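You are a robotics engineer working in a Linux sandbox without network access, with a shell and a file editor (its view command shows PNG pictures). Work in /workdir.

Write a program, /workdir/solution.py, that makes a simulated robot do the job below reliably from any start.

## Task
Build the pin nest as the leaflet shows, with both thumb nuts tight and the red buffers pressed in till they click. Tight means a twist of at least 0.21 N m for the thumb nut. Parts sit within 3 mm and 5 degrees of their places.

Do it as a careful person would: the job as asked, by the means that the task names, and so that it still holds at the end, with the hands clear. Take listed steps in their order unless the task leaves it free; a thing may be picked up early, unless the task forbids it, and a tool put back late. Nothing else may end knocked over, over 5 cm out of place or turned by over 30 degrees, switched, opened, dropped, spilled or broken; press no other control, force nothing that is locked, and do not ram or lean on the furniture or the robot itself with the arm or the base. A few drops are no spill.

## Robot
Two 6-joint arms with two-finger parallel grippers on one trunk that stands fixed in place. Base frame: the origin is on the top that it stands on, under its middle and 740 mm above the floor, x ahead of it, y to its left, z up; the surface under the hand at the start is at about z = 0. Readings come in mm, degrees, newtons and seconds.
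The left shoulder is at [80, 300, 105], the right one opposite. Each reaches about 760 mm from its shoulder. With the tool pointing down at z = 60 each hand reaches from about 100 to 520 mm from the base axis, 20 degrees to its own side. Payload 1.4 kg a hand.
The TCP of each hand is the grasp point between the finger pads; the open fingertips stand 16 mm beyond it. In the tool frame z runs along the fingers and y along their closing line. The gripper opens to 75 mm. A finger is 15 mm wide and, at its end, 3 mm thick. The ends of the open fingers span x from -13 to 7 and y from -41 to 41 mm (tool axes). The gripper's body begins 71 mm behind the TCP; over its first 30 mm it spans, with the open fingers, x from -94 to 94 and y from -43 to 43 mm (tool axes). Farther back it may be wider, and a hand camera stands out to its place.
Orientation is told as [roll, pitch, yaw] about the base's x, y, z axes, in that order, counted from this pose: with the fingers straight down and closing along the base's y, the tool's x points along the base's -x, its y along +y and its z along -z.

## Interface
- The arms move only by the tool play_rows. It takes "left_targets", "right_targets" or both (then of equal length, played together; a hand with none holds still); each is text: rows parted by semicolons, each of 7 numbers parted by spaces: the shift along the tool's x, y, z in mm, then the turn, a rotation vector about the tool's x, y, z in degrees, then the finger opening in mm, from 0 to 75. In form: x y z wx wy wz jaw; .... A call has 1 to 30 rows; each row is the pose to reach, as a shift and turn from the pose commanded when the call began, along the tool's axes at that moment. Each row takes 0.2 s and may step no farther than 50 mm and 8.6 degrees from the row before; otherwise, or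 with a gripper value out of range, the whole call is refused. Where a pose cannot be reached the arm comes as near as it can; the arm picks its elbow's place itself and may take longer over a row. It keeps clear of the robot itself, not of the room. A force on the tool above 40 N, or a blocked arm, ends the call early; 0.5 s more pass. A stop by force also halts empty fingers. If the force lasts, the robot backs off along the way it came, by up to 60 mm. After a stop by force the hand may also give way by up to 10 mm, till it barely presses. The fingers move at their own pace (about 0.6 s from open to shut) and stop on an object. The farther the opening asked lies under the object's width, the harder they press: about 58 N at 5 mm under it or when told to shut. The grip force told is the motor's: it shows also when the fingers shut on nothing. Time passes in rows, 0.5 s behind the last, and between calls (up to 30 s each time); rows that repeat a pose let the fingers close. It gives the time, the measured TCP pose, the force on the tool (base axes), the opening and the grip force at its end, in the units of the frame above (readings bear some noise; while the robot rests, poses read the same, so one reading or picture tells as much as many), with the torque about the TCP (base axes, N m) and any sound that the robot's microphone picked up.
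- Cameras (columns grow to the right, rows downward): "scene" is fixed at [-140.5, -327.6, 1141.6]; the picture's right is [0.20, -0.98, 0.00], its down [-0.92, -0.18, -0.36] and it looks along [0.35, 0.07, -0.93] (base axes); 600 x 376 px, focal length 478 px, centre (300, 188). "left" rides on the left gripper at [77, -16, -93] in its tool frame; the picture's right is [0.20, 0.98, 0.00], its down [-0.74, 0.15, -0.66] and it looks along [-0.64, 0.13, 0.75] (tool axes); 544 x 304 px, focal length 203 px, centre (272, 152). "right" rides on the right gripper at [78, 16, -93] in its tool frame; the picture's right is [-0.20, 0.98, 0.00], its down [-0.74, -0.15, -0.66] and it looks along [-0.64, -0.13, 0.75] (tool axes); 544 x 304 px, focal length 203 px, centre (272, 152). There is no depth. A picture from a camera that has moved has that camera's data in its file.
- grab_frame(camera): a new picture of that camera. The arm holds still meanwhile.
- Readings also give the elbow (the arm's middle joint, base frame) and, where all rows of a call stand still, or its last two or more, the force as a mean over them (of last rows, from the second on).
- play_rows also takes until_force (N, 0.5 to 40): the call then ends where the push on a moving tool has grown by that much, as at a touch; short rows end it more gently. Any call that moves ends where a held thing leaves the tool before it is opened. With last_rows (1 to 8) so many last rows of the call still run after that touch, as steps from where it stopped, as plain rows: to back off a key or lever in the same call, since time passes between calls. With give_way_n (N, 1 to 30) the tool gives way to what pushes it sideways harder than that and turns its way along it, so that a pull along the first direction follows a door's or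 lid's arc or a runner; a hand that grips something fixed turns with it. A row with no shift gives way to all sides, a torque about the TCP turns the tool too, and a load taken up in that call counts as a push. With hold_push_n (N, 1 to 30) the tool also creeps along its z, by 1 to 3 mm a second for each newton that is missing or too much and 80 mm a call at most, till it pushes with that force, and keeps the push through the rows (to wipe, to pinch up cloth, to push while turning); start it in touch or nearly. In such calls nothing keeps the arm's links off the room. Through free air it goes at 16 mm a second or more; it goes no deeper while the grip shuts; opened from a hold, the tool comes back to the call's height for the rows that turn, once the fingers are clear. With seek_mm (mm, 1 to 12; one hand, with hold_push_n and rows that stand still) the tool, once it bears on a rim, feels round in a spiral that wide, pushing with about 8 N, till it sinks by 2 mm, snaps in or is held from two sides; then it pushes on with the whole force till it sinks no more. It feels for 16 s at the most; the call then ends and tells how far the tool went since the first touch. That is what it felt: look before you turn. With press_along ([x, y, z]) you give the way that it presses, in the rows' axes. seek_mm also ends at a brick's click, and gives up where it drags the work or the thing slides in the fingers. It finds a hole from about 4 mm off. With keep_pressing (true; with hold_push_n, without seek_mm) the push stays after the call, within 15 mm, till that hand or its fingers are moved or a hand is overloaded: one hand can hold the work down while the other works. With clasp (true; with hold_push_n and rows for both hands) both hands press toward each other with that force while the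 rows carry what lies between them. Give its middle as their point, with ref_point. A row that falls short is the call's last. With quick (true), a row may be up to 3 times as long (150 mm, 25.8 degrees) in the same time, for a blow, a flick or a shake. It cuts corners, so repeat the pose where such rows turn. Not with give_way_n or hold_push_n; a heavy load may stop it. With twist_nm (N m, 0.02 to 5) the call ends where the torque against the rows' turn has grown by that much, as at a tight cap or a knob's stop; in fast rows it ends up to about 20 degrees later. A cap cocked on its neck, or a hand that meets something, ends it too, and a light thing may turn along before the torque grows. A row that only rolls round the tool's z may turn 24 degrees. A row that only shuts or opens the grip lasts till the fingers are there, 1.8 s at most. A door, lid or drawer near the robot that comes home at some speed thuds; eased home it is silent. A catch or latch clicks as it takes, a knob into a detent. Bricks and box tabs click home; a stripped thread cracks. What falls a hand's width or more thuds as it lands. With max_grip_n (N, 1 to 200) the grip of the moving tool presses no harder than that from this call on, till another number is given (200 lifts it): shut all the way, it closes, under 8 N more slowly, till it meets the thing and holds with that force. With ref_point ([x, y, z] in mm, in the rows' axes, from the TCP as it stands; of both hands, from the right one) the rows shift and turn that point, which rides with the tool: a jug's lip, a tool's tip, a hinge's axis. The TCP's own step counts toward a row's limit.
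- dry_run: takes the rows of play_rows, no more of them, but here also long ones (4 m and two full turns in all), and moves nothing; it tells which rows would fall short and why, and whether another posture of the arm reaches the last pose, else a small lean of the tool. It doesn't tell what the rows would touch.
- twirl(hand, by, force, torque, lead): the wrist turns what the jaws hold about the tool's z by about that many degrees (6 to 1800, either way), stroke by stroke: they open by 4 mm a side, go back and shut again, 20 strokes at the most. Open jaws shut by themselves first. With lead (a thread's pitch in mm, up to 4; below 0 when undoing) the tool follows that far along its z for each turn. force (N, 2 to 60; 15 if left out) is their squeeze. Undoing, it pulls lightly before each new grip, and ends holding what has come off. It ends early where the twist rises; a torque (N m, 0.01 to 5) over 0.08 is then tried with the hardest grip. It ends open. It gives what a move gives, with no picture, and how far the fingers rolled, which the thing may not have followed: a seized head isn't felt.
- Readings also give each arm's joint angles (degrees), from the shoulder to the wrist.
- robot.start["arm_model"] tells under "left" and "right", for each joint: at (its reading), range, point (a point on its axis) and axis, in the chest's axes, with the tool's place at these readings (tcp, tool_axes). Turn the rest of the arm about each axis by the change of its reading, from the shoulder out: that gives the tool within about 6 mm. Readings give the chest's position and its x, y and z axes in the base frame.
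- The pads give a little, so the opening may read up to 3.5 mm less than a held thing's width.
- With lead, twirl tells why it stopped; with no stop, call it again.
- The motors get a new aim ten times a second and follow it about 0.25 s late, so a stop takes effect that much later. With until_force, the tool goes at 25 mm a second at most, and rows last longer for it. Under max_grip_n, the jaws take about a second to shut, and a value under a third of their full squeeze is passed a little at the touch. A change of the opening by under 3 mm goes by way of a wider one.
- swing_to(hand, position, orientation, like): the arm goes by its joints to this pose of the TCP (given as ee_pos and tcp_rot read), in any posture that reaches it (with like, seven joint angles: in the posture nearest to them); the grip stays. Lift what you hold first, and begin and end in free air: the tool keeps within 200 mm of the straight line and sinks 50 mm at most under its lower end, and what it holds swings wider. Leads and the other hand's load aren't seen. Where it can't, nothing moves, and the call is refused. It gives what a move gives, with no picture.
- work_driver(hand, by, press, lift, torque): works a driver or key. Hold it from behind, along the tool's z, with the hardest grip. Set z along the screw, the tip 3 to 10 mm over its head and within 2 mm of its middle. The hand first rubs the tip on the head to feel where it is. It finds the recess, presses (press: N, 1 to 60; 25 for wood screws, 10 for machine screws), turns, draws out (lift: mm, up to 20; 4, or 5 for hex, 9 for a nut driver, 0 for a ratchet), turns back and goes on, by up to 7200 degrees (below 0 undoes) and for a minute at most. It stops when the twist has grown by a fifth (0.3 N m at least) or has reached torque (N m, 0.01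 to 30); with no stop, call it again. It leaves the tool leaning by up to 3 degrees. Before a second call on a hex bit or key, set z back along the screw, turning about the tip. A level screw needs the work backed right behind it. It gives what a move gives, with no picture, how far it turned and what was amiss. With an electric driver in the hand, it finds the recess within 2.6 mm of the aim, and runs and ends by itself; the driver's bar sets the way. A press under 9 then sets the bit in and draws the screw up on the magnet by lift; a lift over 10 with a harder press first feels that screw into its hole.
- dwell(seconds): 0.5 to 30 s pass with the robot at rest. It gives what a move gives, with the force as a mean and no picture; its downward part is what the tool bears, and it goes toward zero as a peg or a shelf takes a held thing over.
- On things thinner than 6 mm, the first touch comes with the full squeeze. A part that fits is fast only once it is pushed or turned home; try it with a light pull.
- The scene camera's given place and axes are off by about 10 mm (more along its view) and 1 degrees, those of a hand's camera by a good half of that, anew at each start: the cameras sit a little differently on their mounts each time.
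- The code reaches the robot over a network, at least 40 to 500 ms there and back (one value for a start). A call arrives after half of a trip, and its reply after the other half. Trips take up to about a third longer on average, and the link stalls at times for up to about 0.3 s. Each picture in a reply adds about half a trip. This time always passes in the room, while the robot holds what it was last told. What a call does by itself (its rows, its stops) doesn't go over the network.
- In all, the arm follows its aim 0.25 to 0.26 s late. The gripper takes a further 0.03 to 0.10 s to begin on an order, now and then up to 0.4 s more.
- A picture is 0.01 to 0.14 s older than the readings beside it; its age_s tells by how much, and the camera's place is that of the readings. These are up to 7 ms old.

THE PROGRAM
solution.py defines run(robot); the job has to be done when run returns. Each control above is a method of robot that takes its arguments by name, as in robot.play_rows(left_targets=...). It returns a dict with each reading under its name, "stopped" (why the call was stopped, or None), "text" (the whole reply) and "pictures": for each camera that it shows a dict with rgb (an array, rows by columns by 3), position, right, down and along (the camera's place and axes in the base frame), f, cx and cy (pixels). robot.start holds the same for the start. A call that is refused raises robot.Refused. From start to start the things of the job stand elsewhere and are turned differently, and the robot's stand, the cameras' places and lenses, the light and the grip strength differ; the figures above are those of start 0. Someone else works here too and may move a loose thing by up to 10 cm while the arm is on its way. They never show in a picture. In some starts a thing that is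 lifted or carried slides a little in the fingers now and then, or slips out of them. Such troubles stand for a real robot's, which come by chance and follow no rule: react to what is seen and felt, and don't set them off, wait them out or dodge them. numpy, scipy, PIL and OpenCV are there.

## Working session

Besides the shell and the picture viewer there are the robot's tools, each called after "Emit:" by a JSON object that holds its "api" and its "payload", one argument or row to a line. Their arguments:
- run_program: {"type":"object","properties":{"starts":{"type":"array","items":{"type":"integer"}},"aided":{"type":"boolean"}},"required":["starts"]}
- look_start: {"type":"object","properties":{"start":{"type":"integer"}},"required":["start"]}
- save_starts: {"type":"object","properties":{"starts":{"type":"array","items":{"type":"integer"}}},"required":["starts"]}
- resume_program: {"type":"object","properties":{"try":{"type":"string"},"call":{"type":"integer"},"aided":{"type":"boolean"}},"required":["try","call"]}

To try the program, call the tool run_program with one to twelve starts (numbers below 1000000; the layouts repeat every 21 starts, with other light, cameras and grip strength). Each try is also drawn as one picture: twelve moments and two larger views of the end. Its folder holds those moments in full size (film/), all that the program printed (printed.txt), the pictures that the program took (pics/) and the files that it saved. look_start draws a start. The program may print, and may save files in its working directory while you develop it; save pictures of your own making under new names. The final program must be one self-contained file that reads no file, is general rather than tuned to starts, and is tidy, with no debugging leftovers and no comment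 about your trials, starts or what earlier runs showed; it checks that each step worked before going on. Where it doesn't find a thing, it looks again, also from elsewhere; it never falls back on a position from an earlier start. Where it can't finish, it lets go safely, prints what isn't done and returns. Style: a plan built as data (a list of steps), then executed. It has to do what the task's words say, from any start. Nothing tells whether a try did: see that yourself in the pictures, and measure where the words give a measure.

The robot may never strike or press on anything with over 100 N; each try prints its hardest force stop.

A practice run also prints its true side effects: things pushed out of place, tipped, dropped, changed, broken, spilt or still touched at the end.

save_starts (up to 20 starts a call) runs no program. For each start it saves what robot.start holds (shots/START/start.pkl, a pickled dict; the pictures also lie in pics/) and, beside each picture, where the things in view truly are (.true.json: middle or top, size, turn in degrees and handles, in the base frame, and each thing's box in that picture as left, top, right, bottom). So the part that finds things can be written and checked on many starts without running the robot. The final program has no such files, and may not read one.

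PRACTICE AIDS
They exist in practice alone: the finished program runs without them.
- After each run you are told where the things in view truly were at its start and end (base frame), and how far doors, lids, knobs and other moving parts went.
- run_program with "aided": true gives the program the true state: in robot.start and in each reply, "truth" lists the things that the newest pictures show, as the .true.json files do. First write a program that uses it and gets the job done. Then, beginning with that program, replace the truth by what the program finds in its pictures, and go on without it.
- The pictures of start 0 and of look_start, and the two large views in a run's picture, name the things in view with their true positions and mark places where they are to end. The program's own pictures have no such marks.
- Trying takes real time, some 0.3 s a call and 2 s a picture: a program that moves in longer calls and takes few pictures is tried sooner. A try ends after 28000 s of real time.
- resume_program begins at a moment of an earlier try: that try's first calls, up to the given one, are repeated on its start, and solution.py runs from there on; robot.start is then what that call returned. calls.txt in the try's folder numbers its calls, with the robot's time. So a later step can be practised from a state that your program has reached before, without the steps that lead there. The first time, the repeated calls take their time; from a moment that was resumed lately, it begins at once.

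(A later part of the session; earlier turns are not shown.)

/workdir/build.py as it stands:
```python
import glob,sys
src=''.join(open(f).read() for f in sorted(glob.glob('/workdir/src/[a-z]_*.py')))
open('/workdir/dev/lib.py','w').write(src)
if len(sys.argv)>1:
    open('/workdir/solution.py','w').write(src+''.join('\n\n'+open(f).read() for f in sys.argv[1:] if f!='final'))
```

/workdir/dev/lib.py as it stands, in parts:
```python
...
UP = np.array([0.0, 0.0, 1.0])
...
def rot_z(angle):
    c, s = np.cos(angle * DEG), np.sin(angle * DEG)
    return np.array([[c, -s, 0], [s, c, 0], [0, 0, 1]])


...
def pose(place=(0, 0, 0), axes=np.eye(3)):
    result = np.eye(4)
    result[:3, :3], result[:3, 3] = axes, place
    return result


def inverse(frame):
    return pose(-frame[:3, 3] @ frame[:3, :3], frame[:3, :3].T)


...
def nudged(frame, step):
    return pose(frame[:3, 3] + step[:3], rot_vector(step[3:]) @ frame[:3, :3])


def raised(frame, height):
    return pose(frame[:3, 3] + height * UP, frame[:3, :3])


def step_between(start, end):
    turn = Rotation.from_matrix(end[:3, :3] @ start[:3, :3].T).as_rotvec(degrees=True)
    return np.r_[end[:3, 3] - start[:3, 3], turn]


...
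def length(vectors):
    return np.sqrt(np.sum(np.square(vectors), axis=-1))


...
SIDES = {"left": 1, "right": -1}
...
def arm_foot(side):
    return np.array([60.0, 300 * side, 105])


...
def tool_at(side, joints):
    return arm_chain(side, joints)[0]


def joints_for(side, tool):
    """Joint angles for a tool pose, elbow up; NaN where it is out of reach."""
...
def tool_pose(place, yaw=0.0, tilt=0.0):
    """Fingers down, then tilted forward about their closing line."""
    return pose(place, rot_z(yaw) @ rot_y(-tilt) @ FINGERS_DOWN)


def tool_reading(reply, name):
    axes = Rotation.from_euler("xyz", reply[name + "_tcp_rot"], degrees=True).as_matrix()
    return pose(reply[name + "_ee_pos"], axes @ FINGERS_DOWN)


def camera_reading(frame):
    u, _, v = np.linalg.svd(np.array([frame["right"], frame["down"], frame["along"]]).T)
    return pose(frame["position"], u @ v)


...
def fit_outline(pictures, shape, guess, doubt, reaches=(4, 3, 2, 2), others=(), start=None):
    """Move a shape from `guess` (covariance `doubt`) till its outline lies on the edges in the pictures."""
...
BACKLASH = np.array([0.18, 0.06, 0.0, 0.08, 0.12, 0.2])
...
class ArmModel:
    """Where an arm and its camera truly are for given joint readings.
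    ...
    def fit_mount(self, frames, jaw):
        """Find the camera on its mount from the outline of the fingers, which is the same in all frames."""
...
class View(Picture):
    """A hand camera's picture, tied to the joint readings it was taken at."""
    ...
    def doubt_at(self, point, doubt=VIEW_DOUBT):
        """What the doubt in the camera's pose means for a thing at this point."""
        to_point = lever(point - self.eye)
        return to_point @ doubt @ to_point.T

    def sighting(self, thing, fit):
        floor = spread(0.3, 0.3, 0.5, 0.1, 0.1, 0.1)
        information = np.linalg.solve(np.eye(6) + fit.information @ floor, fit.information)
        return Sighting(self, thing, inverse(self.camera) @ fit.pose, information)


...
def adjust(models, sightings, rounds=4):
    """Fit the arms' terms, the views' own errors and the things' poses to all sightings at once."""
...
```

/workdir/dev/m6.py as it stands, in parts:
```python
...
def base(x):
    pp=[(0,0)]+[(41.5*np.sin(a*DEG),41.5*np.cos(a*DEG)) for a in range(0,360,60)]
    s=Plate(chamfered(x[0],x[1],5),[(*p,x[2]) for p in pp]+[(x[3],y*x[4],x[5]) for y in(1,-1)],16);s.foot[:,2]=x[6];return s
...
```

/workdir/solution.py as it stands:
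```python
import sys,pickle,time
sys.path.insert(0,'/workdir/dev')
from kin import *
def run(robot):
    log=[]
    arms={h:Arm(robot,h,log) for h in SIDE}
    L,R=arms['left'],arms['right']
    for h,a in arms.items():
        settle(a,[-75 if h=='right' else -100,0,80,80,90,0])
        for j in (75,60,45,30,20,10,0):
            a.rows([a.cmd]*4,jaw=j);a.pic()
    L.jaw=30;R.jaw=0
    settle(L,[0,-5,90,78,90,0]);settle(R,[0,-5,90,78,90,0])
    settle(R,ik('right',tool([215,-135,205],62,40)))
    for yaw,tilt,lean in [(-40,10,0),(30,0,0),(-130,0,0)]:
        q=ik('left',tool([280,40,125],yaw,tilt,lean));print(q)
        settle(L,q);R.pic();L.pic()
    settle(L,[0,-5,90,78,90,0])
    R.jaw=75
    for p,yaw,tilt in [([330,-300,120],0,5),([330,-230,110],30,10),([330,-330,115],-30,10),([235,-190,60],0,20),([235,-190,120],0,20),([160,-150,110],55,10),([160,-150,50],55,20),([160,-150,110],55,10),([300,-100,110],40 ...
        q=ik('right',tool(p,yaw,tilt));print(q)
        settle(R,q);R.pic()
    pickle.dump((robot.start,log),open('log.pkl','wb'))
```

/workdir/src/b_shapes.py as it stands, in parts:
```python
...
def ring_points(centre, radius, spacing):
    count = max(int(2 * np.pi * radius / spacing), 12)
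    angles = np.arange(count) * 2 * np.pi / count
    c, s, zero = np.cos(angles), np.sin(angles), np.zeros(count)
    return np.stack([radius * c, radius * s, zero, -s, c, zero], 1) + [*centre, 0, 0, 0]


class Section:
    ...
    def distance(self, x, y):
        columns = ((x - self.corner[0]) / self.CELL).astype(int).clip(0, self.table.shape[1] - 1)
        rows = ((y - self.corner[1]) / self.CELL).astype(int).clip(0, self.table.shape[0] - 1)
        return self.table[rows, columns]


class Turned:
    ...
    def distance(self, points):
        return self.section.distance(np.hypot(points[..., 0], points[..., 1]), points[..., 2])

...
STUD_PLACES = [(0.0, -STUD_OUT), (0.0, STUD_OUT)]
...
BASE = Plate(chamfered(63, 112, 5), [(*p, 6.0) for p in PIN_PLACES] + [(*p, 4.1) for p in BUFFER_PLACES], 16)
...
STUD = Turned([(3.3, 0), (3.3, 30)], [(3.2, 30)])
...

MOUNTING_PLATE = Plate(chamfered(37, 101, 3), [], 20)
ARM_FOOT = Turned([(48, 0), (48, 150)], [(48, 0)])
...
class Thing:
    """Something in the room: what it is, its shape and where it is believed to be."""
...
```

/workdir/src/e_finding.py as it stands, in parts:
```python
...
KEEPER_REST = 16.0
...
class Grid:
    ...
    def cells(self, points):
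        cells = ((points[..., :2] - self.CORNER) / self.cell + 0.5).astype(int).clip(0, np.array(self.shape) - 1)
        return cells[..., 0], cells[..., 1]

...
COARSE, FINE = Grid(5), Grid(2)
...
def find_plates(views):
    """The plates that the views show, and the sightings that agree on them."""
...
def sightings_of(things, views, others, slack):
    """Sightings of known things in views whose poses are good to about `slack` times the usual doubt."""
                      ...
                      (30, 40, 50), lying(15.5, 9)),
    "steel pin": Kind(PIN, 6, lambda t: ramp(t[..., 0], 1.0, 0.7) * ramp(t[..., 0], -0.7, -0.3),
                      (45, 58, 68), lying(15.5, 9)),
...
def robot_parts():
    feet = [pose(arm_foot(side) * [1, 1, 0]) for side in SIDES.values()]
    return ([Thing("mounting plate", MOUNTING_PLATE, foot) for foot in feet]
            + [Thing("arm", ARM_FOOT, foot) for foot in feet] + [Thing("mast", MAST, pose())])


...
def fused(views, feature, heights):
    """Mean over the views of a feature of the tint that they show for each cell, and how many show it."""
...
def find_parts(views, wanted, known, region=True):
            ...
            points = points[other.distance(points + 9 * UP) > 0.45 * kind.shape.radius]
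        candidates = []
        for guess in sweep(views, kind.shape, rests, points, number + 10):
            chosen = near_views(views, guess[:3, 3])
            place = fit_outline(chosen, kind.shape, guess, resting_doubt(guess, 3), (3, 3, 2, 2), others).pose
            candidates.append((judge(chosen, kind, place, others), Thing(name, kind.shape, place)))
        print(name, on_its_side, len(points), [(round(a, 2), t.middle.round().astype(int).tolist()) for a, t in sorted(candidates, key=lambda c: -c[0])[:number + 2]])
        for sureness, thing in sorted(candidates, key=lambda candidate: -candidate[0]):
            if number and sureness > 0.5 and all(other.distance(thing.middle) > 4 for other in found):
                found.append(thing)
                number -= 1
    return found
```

View /workdir/v/a.png

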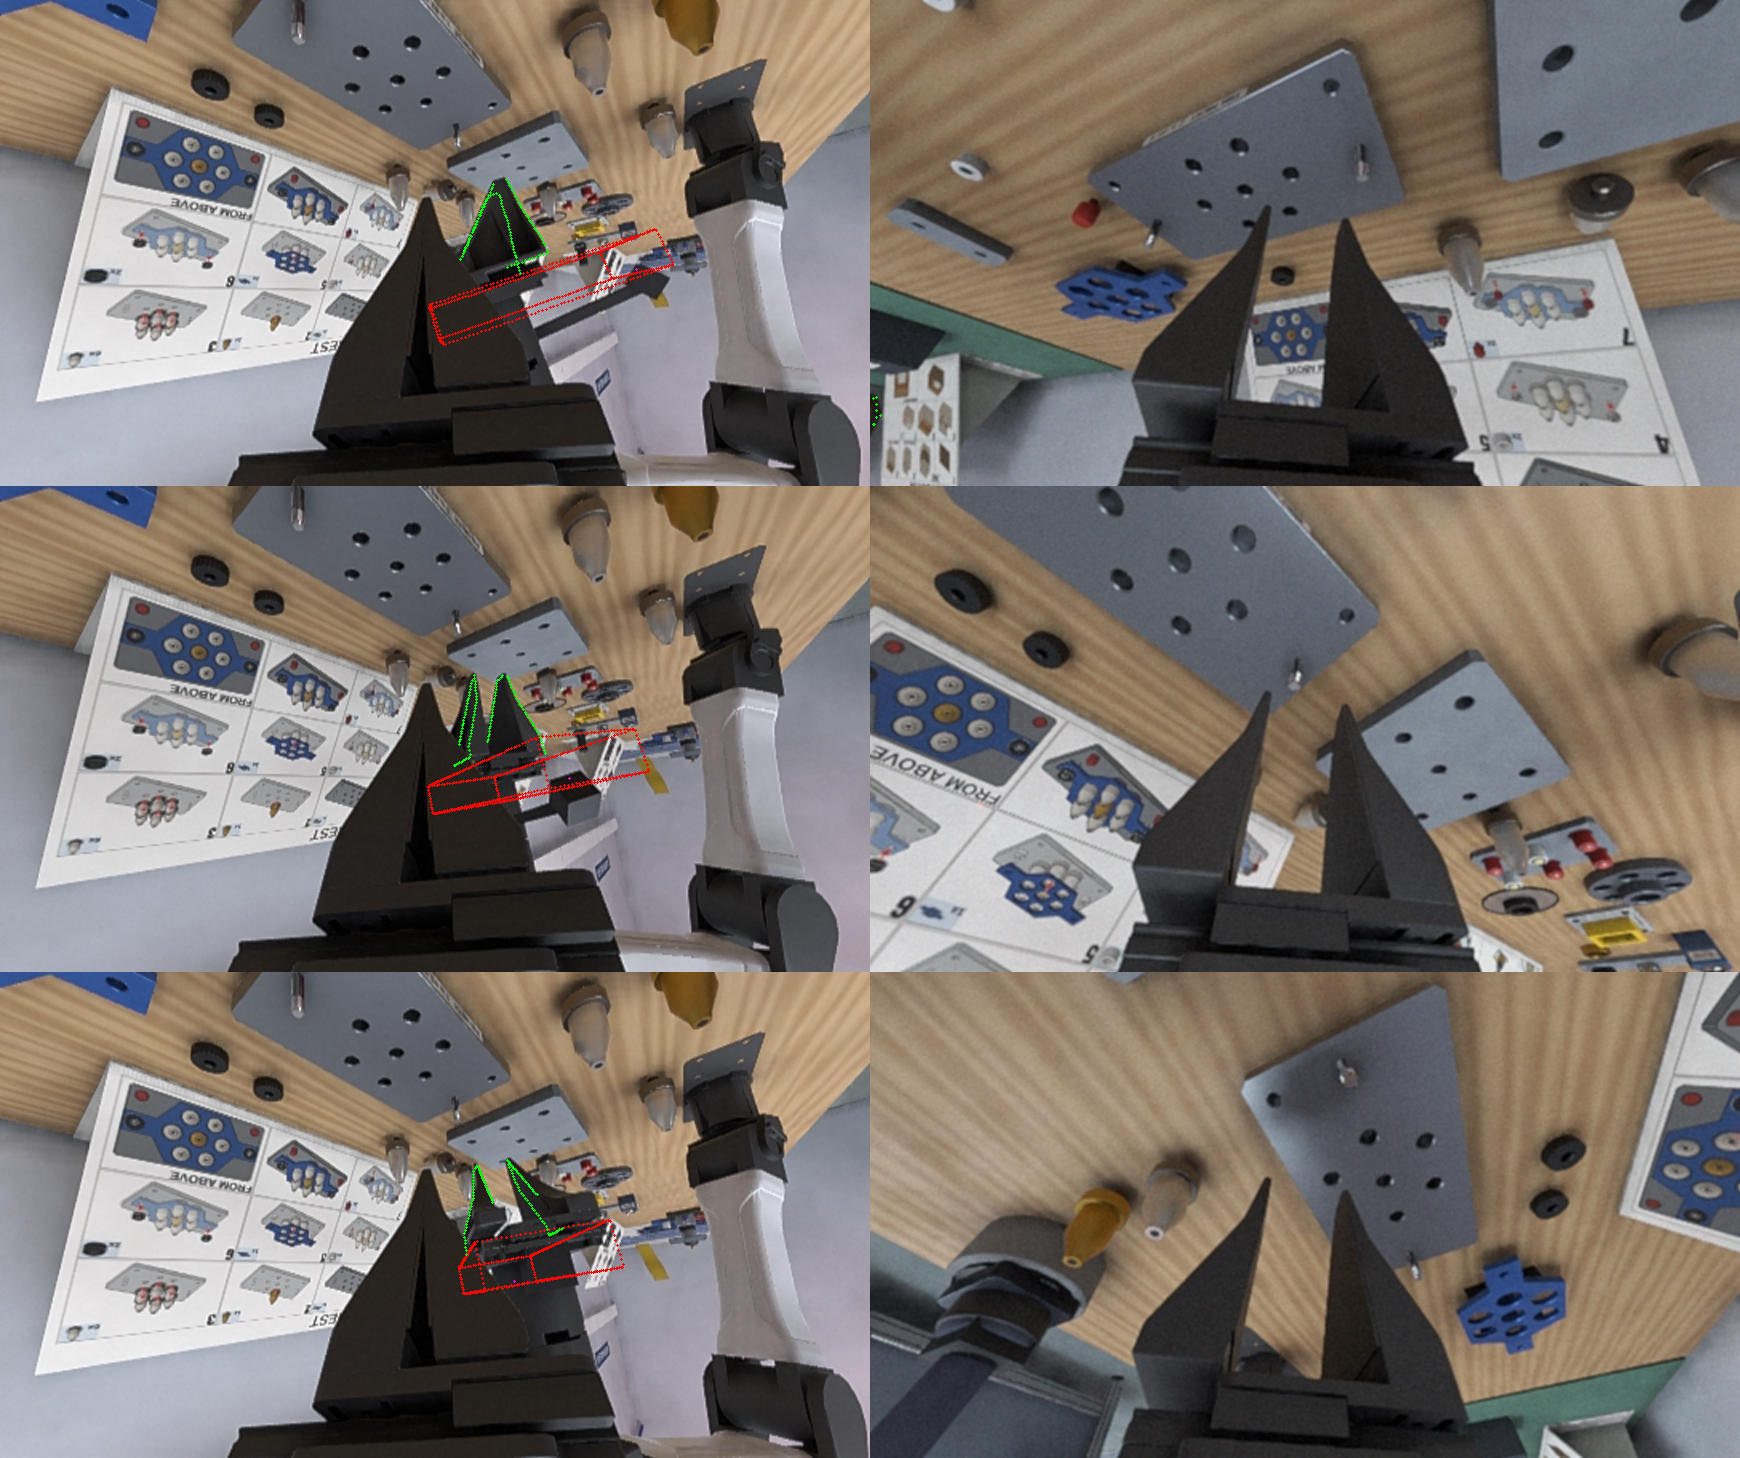

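```bash
cd /workdir/src
sed -i 's/ramp(t\[..., 0\], 1.0, 0.7) \* ramp(t\[..., 0\], -0.7, -0.3)/ramp(t[..., 0], 0.95, 0.65) * ramp(t[..., 0], -0.7, -0.3)/; s/sureness > 0.5 and/sureness > 0.55 and/' e_finding.py
sed -i 's/^MOUNTING_PLATE = /PLATE_REST = Plate(chamfered(40, 55, 1), [], 15)\nMOUNTING_PLATE = /' b_shapes.py
cat > f_scene.py <<'EOF'


# ---------------------------------------------------------------- what is known of the room

class Trouble(Exception):
    """A step did not work."""


class Scene:
    """The things on the table, and a height map of whatever else stands there."""

    def __init__(self, models):
        self.models, self.things, self.sightings = models, robot_parts(), []
        self.base = None
        self.clutter = np.zeros(FINE.shape)

    def named(self, *kinds):
        return [thing for thing in self.things if thing.kind in kinds]

    def besides(self, *left_out):
        return [thing for thing in self.things if thing not in left_out]

    def calibrate(self, views):
        """Find the plates in the views and calibrate the arms on them; tells whether that worked."""
        plates, sightings = find_plates(views)
        if "base" not in plates or {sighting.view.model for sighting in sightings} != set(self.models):
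            return False
        for slack in (3, 1, 0):
            adjust(self.models, sightings)
            for view in views:
                view.camera = nudged(view.model.camera(view.joints), view.error)
            if slack:
                sightings = sightings_of(plates.values(), views, self.things, slack)
        self.base = base = plates["base"]
        self.things += plates.values()
        ways = [base.pose, base.pose @ pose(axes=rot_z(180))]
        base.pose = max(ways, key=lambda way: sum(fit_outline([s.view], BASE, way, s.view.doubt_at(base.place), (2, 2)).score
                                                  for s in sightings if s.thing is base))
        self.things += [Thing("stud", STUD, base.pose @ pose((*place, BASE.height))) for place in STUD_PLACES]
        if "keeper" in plates:
            self.things.append(Thing("plate rest", PLATE_REST, raised(plates["keeper"].pose, -KEEPER_REST)))
        self.sightings = sightings_of(plates.values(), views, self.things, 1)
        adjust(self.models, self.sightings)
        return True

    def map_clutter(self, views):
        """Give a height to all that is neither table nor a known thing: low if it is small, sloping up if large."""
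        foreign, count = fused(views, unlike_wood, 12)
        taken = (foreign > 0.75) & (count > 0)
        for thing in self.things:
            level = FINE.points + thing.middle[2] * UP * (thing.shape.height < 100) + UP
            taken &= thing.distance(level) > 14
        taken = cv2.morphologyEx(taken.astype(np.uint8), cv2.MORPH_OPEN, np.ones((4, 4), np.uint8))
        taken = cv2.morphologyEx(taken, cv2.MORPH_CLOSE, np.ones((9, 9), np.uint8))
        depth = cv2.distanceTransform(taken, cv2.DIST_L2, 5) * FINE.cell
        labels = cv2.connectedComponents(taken)[1]
        large = np.isin(labels, labels[depth > 62])
        swept = np.min([length((FINE.points - arm_foot(side))[..., :2]) for side in SIDES.values()], 0) < 430
        self.clutter = np.where(large, np.minimum(2.9 * depth + 5, np.where(swept, 130, 270)), 30.0 * taken)
        self.clutter = cv2.dilate(self.clutter, np.ones((3, 3), np.uint8))

    def clearance(self, points, ignore=()):
        """The least distance of the points from the things and the clutter, up to 25 mm."""
        heights = self.clutter[FINE.cells(points)]
        least = np.min(np.where(heights > 0, points[:, 2] - heights, 25), initial=25)
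        low, high = points.min(0), points.max(0)
        for thing in self.besides(*ignore):
            middle, span = thing.middle, thing.shape.reach + 25
            if np.all(middle > low - span) and np.all(middle < high + span):
                near = points[np.abs(points - middle).max(1) < span]
                least = np.min(thing.distance(near), initial=least)
        return float(least)
EOF
cat > g_hand.py <<'EOF'


# ---------------------------------------------------------------- moving a hand

FRICTION_LAG = np.array([0.3, 0.8, 0.8, 0.9, 1.0, 0.7])


def finger_points(jaw):
    points = []
    for z in (16, 12, 8, 4, 0, -6, -12, -20, -28, -38, -50, -62):
        far = np.interp(z, (-62, -38, 13, 16), (-58, -54, -8, -6))
        thickness = np.interp(z, (-52, -12, 16), (25, 7.5, 3))
        for x in np.linspace(far, 6.7, int((6.7 - far) / 6) + 2):
            outer = 3 + (thickness - 3) * np.interp(x, (far, far / 2), (0.4, 1))
            points += [(x, way * (jaw / 2 + y), z) for way in (-1, 1) for y in (0, outer)]
    return np.array(points)


def body_points(side):
    rails = itertools.product(np.linspace(-92, 6, 8), np.linspace(-48, 48, 8), [-69])
    camera = itertools.product((62, 80, 97), -side * np.array([-4, 16, 36]), (-83, -105, -125))
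    barrel = [ring_points((-44, 0, z), 46, 20)[:, :3] for z in (-100, -135, -170, -205)]
    return np.vstack([list(rails), list(camera), *barrel])


class Hand:
    """One arm. Poses given to it and told by it are true ones; it allows for friction and for the arm's errors."""

    def __init__(self, robot, name):
        self.robot, self.name, self.side = robot, name, SIDES[name]
        self.command = tool_reading(robot.start, name)
        self.model = ArmModel(self.side, inverse(self.command) @ camera_reading(robot.start["pictures"][name]))
        self.reply, self.reading, self.play = robot.start, joints_for(self.side, self.command), np.zeros(6)
        self.lags = np.array([-FRICTION_LAG, FRICTION_LAG])
        self.jaw, self.held, self.grip = 75.0, None, None
        self.body = body_points(self.side)

    @property
    def joints(self):
        return self.reading + self.play

    @property
    def tool(self):
        return self.model.tool(self.joints)

    @property
    def opening(self):
        return self.reply[self.name + "_gripper_width"]

    @property
    def force(self):
        return np.array(self.reply[self.name + "_force"])

    def note(self, reply):
        reading = joints_for(self.side, tool_reading(reply, self.name))
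        self.play = np.clip(self.play - (reading - self.reading), -BACKLASH, BACKLASH)
        self.reply, self.reading = reply, reading

    def send(self, commands, **options):
        """Play commanded poses as rows; tells why the robot stopped early, if it did."""
        for first in range(0, len(commands), 30):
            rows = []
            for command in commands[first:first + 30]:
                step = step_between(pose(), inverse(self.command) @ command)
                rows.append(" ".join(f"{value:.3f}" for value in (*step, self.jaw)))
            self.note(self.robot.play_rows(**{self.name + "_targets": ";".join(rows)}, **options))
            self.command = command
            if self.reply["stopped"]:
                return self.reply["stopped"]
        return None

    def between(self, start, end, pace):
        """Joint angles from start to end, no more than `pace` mm a row apart."""
        for count in itertools.count(1):
            path = np.linspace(start, end, count + 1)
            tools = [tool_at(self.side, joints) for joints in path]
            steps = np.array([step_between(a, b) for a, b in zip(tools, tools[1:])])
            if length(steps[:, :3]).max() <= pace and length(steps[:, 3:]).max() <= min(pace / 2, 7.5):
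                return list(path[1:])

    def follow(self, waypoints, pace=42, rest=2, share=1.0, **options):
        """Go through the given joint angles, leading each joint by its friction, then rest for some rows."""
        aim = joints_for(self.side, self.command)
        here, lag, aims = self.joints, aim - self.reading, [aim]
        for waypoint in waypoints:
            way = waypoint - here
            full = np.where(way > 0, self.lags[1], self.lags[0])
            lag = np.where(np.abs(way) > 0.04, lag + share * (full - lag), lag)
            aims += self.between(aims[-1], waypoint + BACKLASH * np.sign(way) * (np.abs(way) > 0.04) + lag, pace)
            here = waypoint
        before = self.reading
        stopped = self.send([tool_at(self.side, joints) for joints in aims[1:] + aims[-1:] * rest], **options)
        return stopped

    def grab(self):
        frame = self.robot.grab_frame(camera=self.name)["pictures"][self.name]
        self.reading = joints_for(self.side, camera_reading(frame) @ inverse(self.model.told_mount))
        return frame, self.joints, self.opening

    def look(self):
        frame, joints, jaw = self.grab()
        return View(frame, self.model, joints, jaw)


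SURVEY = ([(swing, -12, 98, 76, 66, 90) for swing in (-105, -65, -25, 15, 50)]
          + [(swing, 0, 92, 82, 90, 0) for swing in (55, 0, -55)]
          + [(swing, -5, 90, 81, 115, -90) for swing in (-60, -20, 20, 60)])
PARKED = np.array([-20.0, -12, 98, 76, 90, 0])


def survey(hands):
    for hand in hands:
        hand.follow([np.array([hand.joints[0], -5, 90, 78, 90, 0]), PARKED], rest=0)
    views = []
    for hand in hands:
        shots = []
        for joints in SURVEY:
            hand.follow([np.array(joints, float)])
            shots.append(hand.grab())
        hand.follow([PARKED], rest=0)
        hand.model.fit_mount([frame for frame, _, _ in shots], hand.opening)
        views += [View(frame, hand.model, joints, jaw) for frame, joints, jaw in shots]
    return views
EOF
cd ..; mkdir -p exp; cat > exp/e1.py <<'EOF'
import pickle,time
np.set_printoptions(precision=2,suppress=True,linewidth=190)
def run(robot):
    hands=[Hand(robot,n) for n in SIDES];R=hands[1]
    R.follow([np.array([0,-5,90,78,90,0.])])
    q0=joints_for(-1,tool_pose([250,-300,100]));log=[]
    def cmd(q,n=1,tag=''):
        R.send([tool_at(-1,x) for x in R.between(joints_for(-1,R.command),q,40)]+[tool_at(-1,q)]*n);print(tag,'t %.1f'%R.reply['time'],'cmd',q-q0,'read',R.reading-q0,'F',R.force)
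    cmd(q0-4,2);cmd(q0,1);cmd(q0,0,'wait');R.note(robot.dwell(seconds=3));print('dwell',R.reading-q0)
    for d in (.1,.2,.3,.5,.7,1,.7,.4,.1,-.2,-.5,-.8,-1.1,-1.4,-1.7,-2,-1,0,1): cmd(q0+d,1)
    R.jaw=0;R.send([R.command]*4);print(R.reply['text'])
    T=R.command
    for k in range(3):
        s=R.send([raised(T,-z) for z in range(10,131,10)],until_force=[8,4,12][k]);print('STOP',s);print(R.reply['text'])
        print(robot.dry_run(right_targets='0 0 900 0 0 0 0')['text'])
        R.note(robot.dwell(seconds=1));print('dwell',R.reply['right_ee_pos'],R.force)
        R.command=tool_reading(R.reply,'right');A=R.command
        R.send([raised(A,z) for z in (10,20,30,30,30)]);print('up',step_between(raised(A,30),tool_reading(R.reply,'right')),joints_for(-1,R.command)-R.reading);T=R.command
EOF
python3 build.py exp/e1.py
```

```text
(no output)
```

Emit:
{"api": "run_program", "payload": {
  "starts": [16],
  "aided": true
}}

```text
start 16: the program ran to its end; ended at 48 s after 37 calls; force stops 0; side effects: none; picture: runs/008_start16/film.png
truly, at the start (base frame, mm): brass datum pin middle [102.0, 24.0, 35.0], turned 104.0 degrees; steel nest pin middle [441.0, 91.0, 35.0], turned -100.0 degrees; steel nest pin middle [126.0, 210.0, 35.0], turned -50.0 degrees; steel nest pin middle [166.0, 20.0, 35.0], turned -60.0 degrees; steel nest pin middle [426.0, 255.0, 35.0], turned 145.0 degrees; steel nest pin middle [300.0, 329.0, 35.0], turned -12.0 degrees; steel nest pin middle [440.0, 191.0, 16.0], turned 80.0 degrees; keeper plate middle [399.0, -312.0, 20.0], turned -85.0 degrees; spacer sleeve middle [133.0, -120.0, 6.0], turned 61.0 degrees; thumb nut middle [446.0, -95.0, 8.0], turned -89.0 degrees; push-in buffer middle [276.0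, -200.0, 15.0], turned 177.0 degrees; thumb nut middle [439.0, -150.0, 8.0], turned 90.0 degrees; push-in buffer middle [142.0, -425.0, 15.0], turned 15.0 degrees; plate rest middle [399.0, -312.0, 8.0], turned -85.0 degrees; red light module middle [350.0, 415.0, 15.0], turned -90.0 degrees; pin holder middle [300.0, 210.0, 9.0], turned -90.0 degrees
truly, at the end (base frame, mm): brass datum pin middle [102.0, 24.0, 35.0], turned 104.0 degrees; steel nest pin middle [441.0, 91.0, 35.0], turned -100.0 degrees; steel nest pin middle [126.0, 210.0, 35.0], turned -50.0 degrees; steel nest pin middle [166.0, 20.0, 35.0], turned -60.0 degrees; steel nest pin middle [426.0, 255.0, 35.0], turned 145.0 degrees; steel nest pin middle [300.0, 329.0, 35.0], turned -12.0 degrees; steel nest pin middle [440.0, 191.0, 16.0], turned 80.0 degrees; keeper plate middle [399.0, -312.0, 20.0], turned -85.0 degrees; spacer sleeve middle [204.0, -253.0, 6.0], turned 21.0 degrees; spacer sleeve middle [133.0, -120.0, 6.0], turned 61.0 degrees; thumb nut middle [446.0, -95.0, 8.0], turned -89.0 degrees; push-in buffer middle [276.0, -200.0, 15.0], turned 177.0 degrees; thumb nut middle [439.0, -150.0, 8.0], turned 90.0 degrees; push-in buffer middle [142.0, -425.0, 15.0], turned 15.0 degrees; buffer holder middle [245.0, -385.0, 8.0], turned -90.0 degrees; plate rest middle [399.0, -312.0, 8.0], turned -85.0 degrees
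17.1]
left_tcp_rot: [-0.7, 1.0, 0.3]
left_force: [0.4, 0.6, 0.7]
left_ft_torque: [0.03, 0.0, 0.0]
left_gripper_width: 74.9
left_gripper_force: 0.1
left_joint angles: [0.6, 25.2, 0.0, 75.7, 80.1, 89.3, 0.9]
left_elbow: [192.0, 299.0, 344.0]
right_ee_pos: [241.9, -298.5, 15.5]
right_tcp_rot: [-0.6, 2.7, 0.4]
right_force: [0.1, -0.9, 1.1]
right_ft_torque: [0.04, -0.08, 0.06]
right_gripper_width: 0.0
right_gripper_force: 38.6
right_joint angles: [0.9, -1.6, 0.0, 132.6, 51.7, 90.6, 0.5]
right_elbow: [73.0, -299.8, 368.9]
right joints allow a turn about the tool's z of: [120.0, -130.0]
chest position: [0.0, -0.0, 105.1]
chest axes: [[1.0, 0.0, 0.0], [0.0, 1.0, 0.0], [0.0, 0.0, 1.0]]
stopped in row 5 (right hand): the force on the tool changed by as much as was asked; the commanded pose now lies on the row's line, as far along as the tool got
right hand would fall short: row 1 (row 1: joint 2 at its end (1 is at the shoulder); short by 381.0 mm and 0.0 degrees; no clear posture reaches the last pose from here)
dwell [241.9, -298.5, 15.6] [-0.6 -0.8  0.6]
up [-4.5  -0.2  -5.6  -0.01  1.4  -0.1 ] [ 0.06 -0.88 -0.89  0.37  0.01 -0.03]
STOP stopped in row 6 (right hand): the force on the tool changed by as much as was asked; the commanded pose now lies on the row's line, as far along as the tool got
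time: 45.1
left_ee_pos: [396.1, 294.2, 117.1]
left_tcp_rot: [-0.7, 1.0, 0.3]
left_force: [-0.1, 0.2, -0.4]
left_ft_torque: [-0.01, -0.01, 0.02]
left_gripper_width: 74.9
left_gripper_force: 0.1
left_joint angles: [0.6, 25.2, 0.0, 75.7, 80.1, 89.3, 0.9]
left_elbow: [192.0, 299.0, 344.0]
right_ee_pos: [241.7, -299.0, 15.4]
right_tcp_rot: [-0.6, 2.7, 0.2]
right_force: [0.5, -0.3, 2.2]
right_ft_torque: [-0.07, -0.01, 0.03]
right_gripper_width: 0.0
right_gripper_force: 38.3
right_joint angles: [0.7, -1.6, 0.0, 132.6, 51.7, 90.6, 0.5]
right_elbow: [73.0, -300.1, 369.0]
right joints allow a turn about the tool's z of: [120.0, -130.0]
chest position: [0.0, -0.0, 105.1]
chest axes: [[1.0, 0.0, 0.0], [0.0, 1.0, 0.0], [0.0, 0.0, 1.0]]
stopped in row 6 (right hand): the force on the tool changed by as much as was asked; the commanded pose now lies on the row's line, as far along as the tool got
right hand would fall short: row 1 (row 1: joint 2 at its end (1 is at the shoulder); short by 381.0 mm and 0.0 degrees; no clear posture reaches the last pose from here)
dwell [241.3, -298.7, 15.3] [-1.7 -0.6  0.7]
up [-3.9   0.2  -6.1  -0.11  1.4  -0.09] [-0.1  -1.06 -0.85  0.51 -0.07 -0.2 ]
```

```bash
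cd /workdir; grep -v -E "^(left_|chest|right_(elbow|grip|joint))" runs/008_start16/printed.txt | head -48 | cut -c1-200; tail -12 runs/008_start16/calls.txt | cut -c1-200
```

```text
 t 3.3 cmd [-4. -4. -4. -4. -4. -4.] read [-3.73 -3.22 -4.72 -3.49 -3.27 -3.27] F [4.3 1.8 2.9]
 t 4.5 cmd [0. 0. 0. 0. 0. 0.] read [-0.22 -0.65 -0.65 -0.49 -0.52 -0.72] F [ 0.3 -0.9  1.8]
wait t 5.3 cmd [0. 0. 0. 0. 0. 0.] read [-0.19 -0.68 -0.63 -0.49 -0.42 -0.59] F [ 0.4 -1.3  2. ]
dwell [-0.17 -0.64 -0.59 -0.46 -0.42 -0.57]
 t 9.8 cmd [0.1 0.1 0.1 0.1 0.1 0.1] read [-0.18 -0.32 -0.68 -0.2  -0.41 -0.48] F [-0.8 -0.6  0.7]
 t 10.8 cmd [0.2 0.2 0.2 0.2 0.2 0.2] read [-0.21 -0.32 -0.66 -0.22 -0.41 -0.51] F [-0.2 -1.1  2.3]
 t 11.7 cmd [0.3 0.3 0.3 0.3 0.3 0.3] read [-0.14 -0.16 -0.3  -0.24 -0.4  -0.24] F [-0.3 -1.1  1.8]
 t 12.7 cmd [0.5 0.5 0.5 0.5 0.5 0.5] read [ 0.26 -0.16 -0.03 -0.11 -0.   -0.24] F [ 1.3 -0.9  1.9]
 t 13.7 cmd [0.7 0.7 0.7 0.7 0.7 0.7] read [ 0.25 -0.16  0.13  0.02  0.   -0.05] F [ 0.6 -1.5  2.7]
 t 14.6 cmd [1. 1. 1. 1. 1. 1.] read [0.67 0.16 0.52 0.42 0.39 0.47] F [-0.1 -2.   2.4]
 t 15.6 cmd [0.7 0.7 0.7 0.7 0.7 0.7] read [0.6  0.27 0.52 0.41 0.39 0.4 ] F [-2.1 -0.2  0.7]
 t 16.5 cmd [0.4 0.4 0.4 0.4 0.4 0.4] read [0.38 0.23 0.49 0.38 0.29 0.28] F [-0.5 -0.8 -0.1]
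 t 17.5 cmd [0.1 0.1 0.1 0.1 0.1 0.1] read [0.38 0.3  0.41 0.4  0.29 0.28] F [-0.2  0.8 -0.7]
 t 18.5 cmd [-0.2 -0.2 -0.2 -0.2 -0.2 -0.2] read [0.03 0.22 0.41 0.37 0.2  0.23] F [-0.8  1.1 -1.2]
 t 19.4 cmd [-0.5 -0.5 -0.5 -0.5 -0.5 -0.5] read [-0.39  0.24  0.38 -0.02 -0.1   0.11] F [-0.4  0.5 -2.4]
 t 20.4 cmd [-0.8 -0.8 -0.8 -0.8 -0.8 -0.8] read [-0.42  0.12  0.16 -0.19 -0.1  -0.12] F [ 0.4  0.6 -4. ]
 t 21.4 cmd [-1.1 -1.1 -1.1 -1.1 -1.1 -1.1] read [-0.67 -0.25 -0.12 -0.53 -0.51 -0.57] F [ 0.5  1.8 -3.6]
 t 22.3 cmd [-1.4 -1.4 -1.4 -1.4 -1.4 -1.4] read [-1.25 -0.61 -0.29 -0.88 -0.93 -0.84] F [-0.2  1.8 -4. ]
 t 23.3 cmd [-1.7 -1.7 -1.7 -1.7 -1.7 -1.7] read [-1.71 -0.94 -0.66 -1.07 -1.37 -1.41] F [-1.1  1.1 -2.6]
 t 24.2 cmd [-2. -2. -2. -2. -2. -2.] read [-1.84 -1.17 -1.2  -1.29 -1.5  -1.54] F [ 0.4  1.8 -2.3]
 t 25.2 cmd [-1. -1. -1. -1. -1. -1.] read [-1.27 -1.23 -1.12 -1.42 -1.28 -1.27] F [-0.6 -2.4  0.9]
 t 26.2 cmd [0. 0. 0. 0. 0. 0.] read [-0.24 -0.66 -0.63 -0.6  -0.62 -0.64] F [ 0.8 -2.2  2.3]
 t 27.3 cmd [1. 1. 1. 1. 1. 1.] read [0.52 0.32 0.37 0.42 0.29 0.32] F [ 0.6 -1.1  2.3]
time: 29.0
right_ee_pos: [245.8, -299.2, 97.8]
right_tcp_rot: [-0.6, 1.3, 0.3]
right_force: [-0.7, 0.0, 2.0]
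right_mean force: [-0.14, -0.53, 1.76]
right_ft_torque: [0.0, -0.06, 0.06]
right joints allow a turn about the tool's z of: [120.0, -130.0]
STOP stopped in row 10 (right hand): the force on the tool changed by as much as was asked; the commanded pose now lies on the row's line, as far along as the tool got
time: 33.6
right_ee_pos: [241.8, -298.5, 15.4]
right_tcp_rot: [-0.6, 2.7, 0.3]
right_force: [-1.2, -0.1, 1.8]
right_ft_torque: [-0.04, -0.03, 0.09]
right joints allow a turn about the tool's z of: [120.0, -130.0]
stopped in row 10 (right hand): the force on the tool changed by as much as was asked; the commanded pose now lies on the row's line, as far along as the tool got
right hand would fall short: row 1 (row 1: joint 2 at its end (1 is at the shoulder); short by 381.0 mm and 0.0 degrees; no clear posture reaches the last pose from here)
dwell [241.8, -298.5, 15.5] [-0.6 -0.5  1. ]
up [-4.1  -0.1  -6.6  -0.01  1.4  -0.  ] [ 0.02 -1.05 -0.97  0.63  0.01  0.02]
STOP stopped in row 5 (right hand): the force on the tool changed by as much as was asked; the commanded pose now lies on the row's line, as far along as the tool got
time: 39.2
right_ee_pos: [241.9, -298.5, 15.5]
right_tcp_rot: [-0.6, 2.7, 0.4]
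right_force: [0.1, -0.9, 1.1]
right_ft_torque: [0.04, -0.08, 0.06]
right joints allow a turn about the tool's z of: [120.0, -130.0]
26 33.6 s play_rows
27 33.7 s dry_run
28 35.2 s dwell
29 36.8 s play_rows
30 39.2 s play_rows
31 39.2 s dry_run
32 40.8 s dwell
33 42.4 s play_rows
34 45.1 s play_rows
35 45.1 s dry_run
36 46.7 s dwell
37 48.3 s play_rows
```

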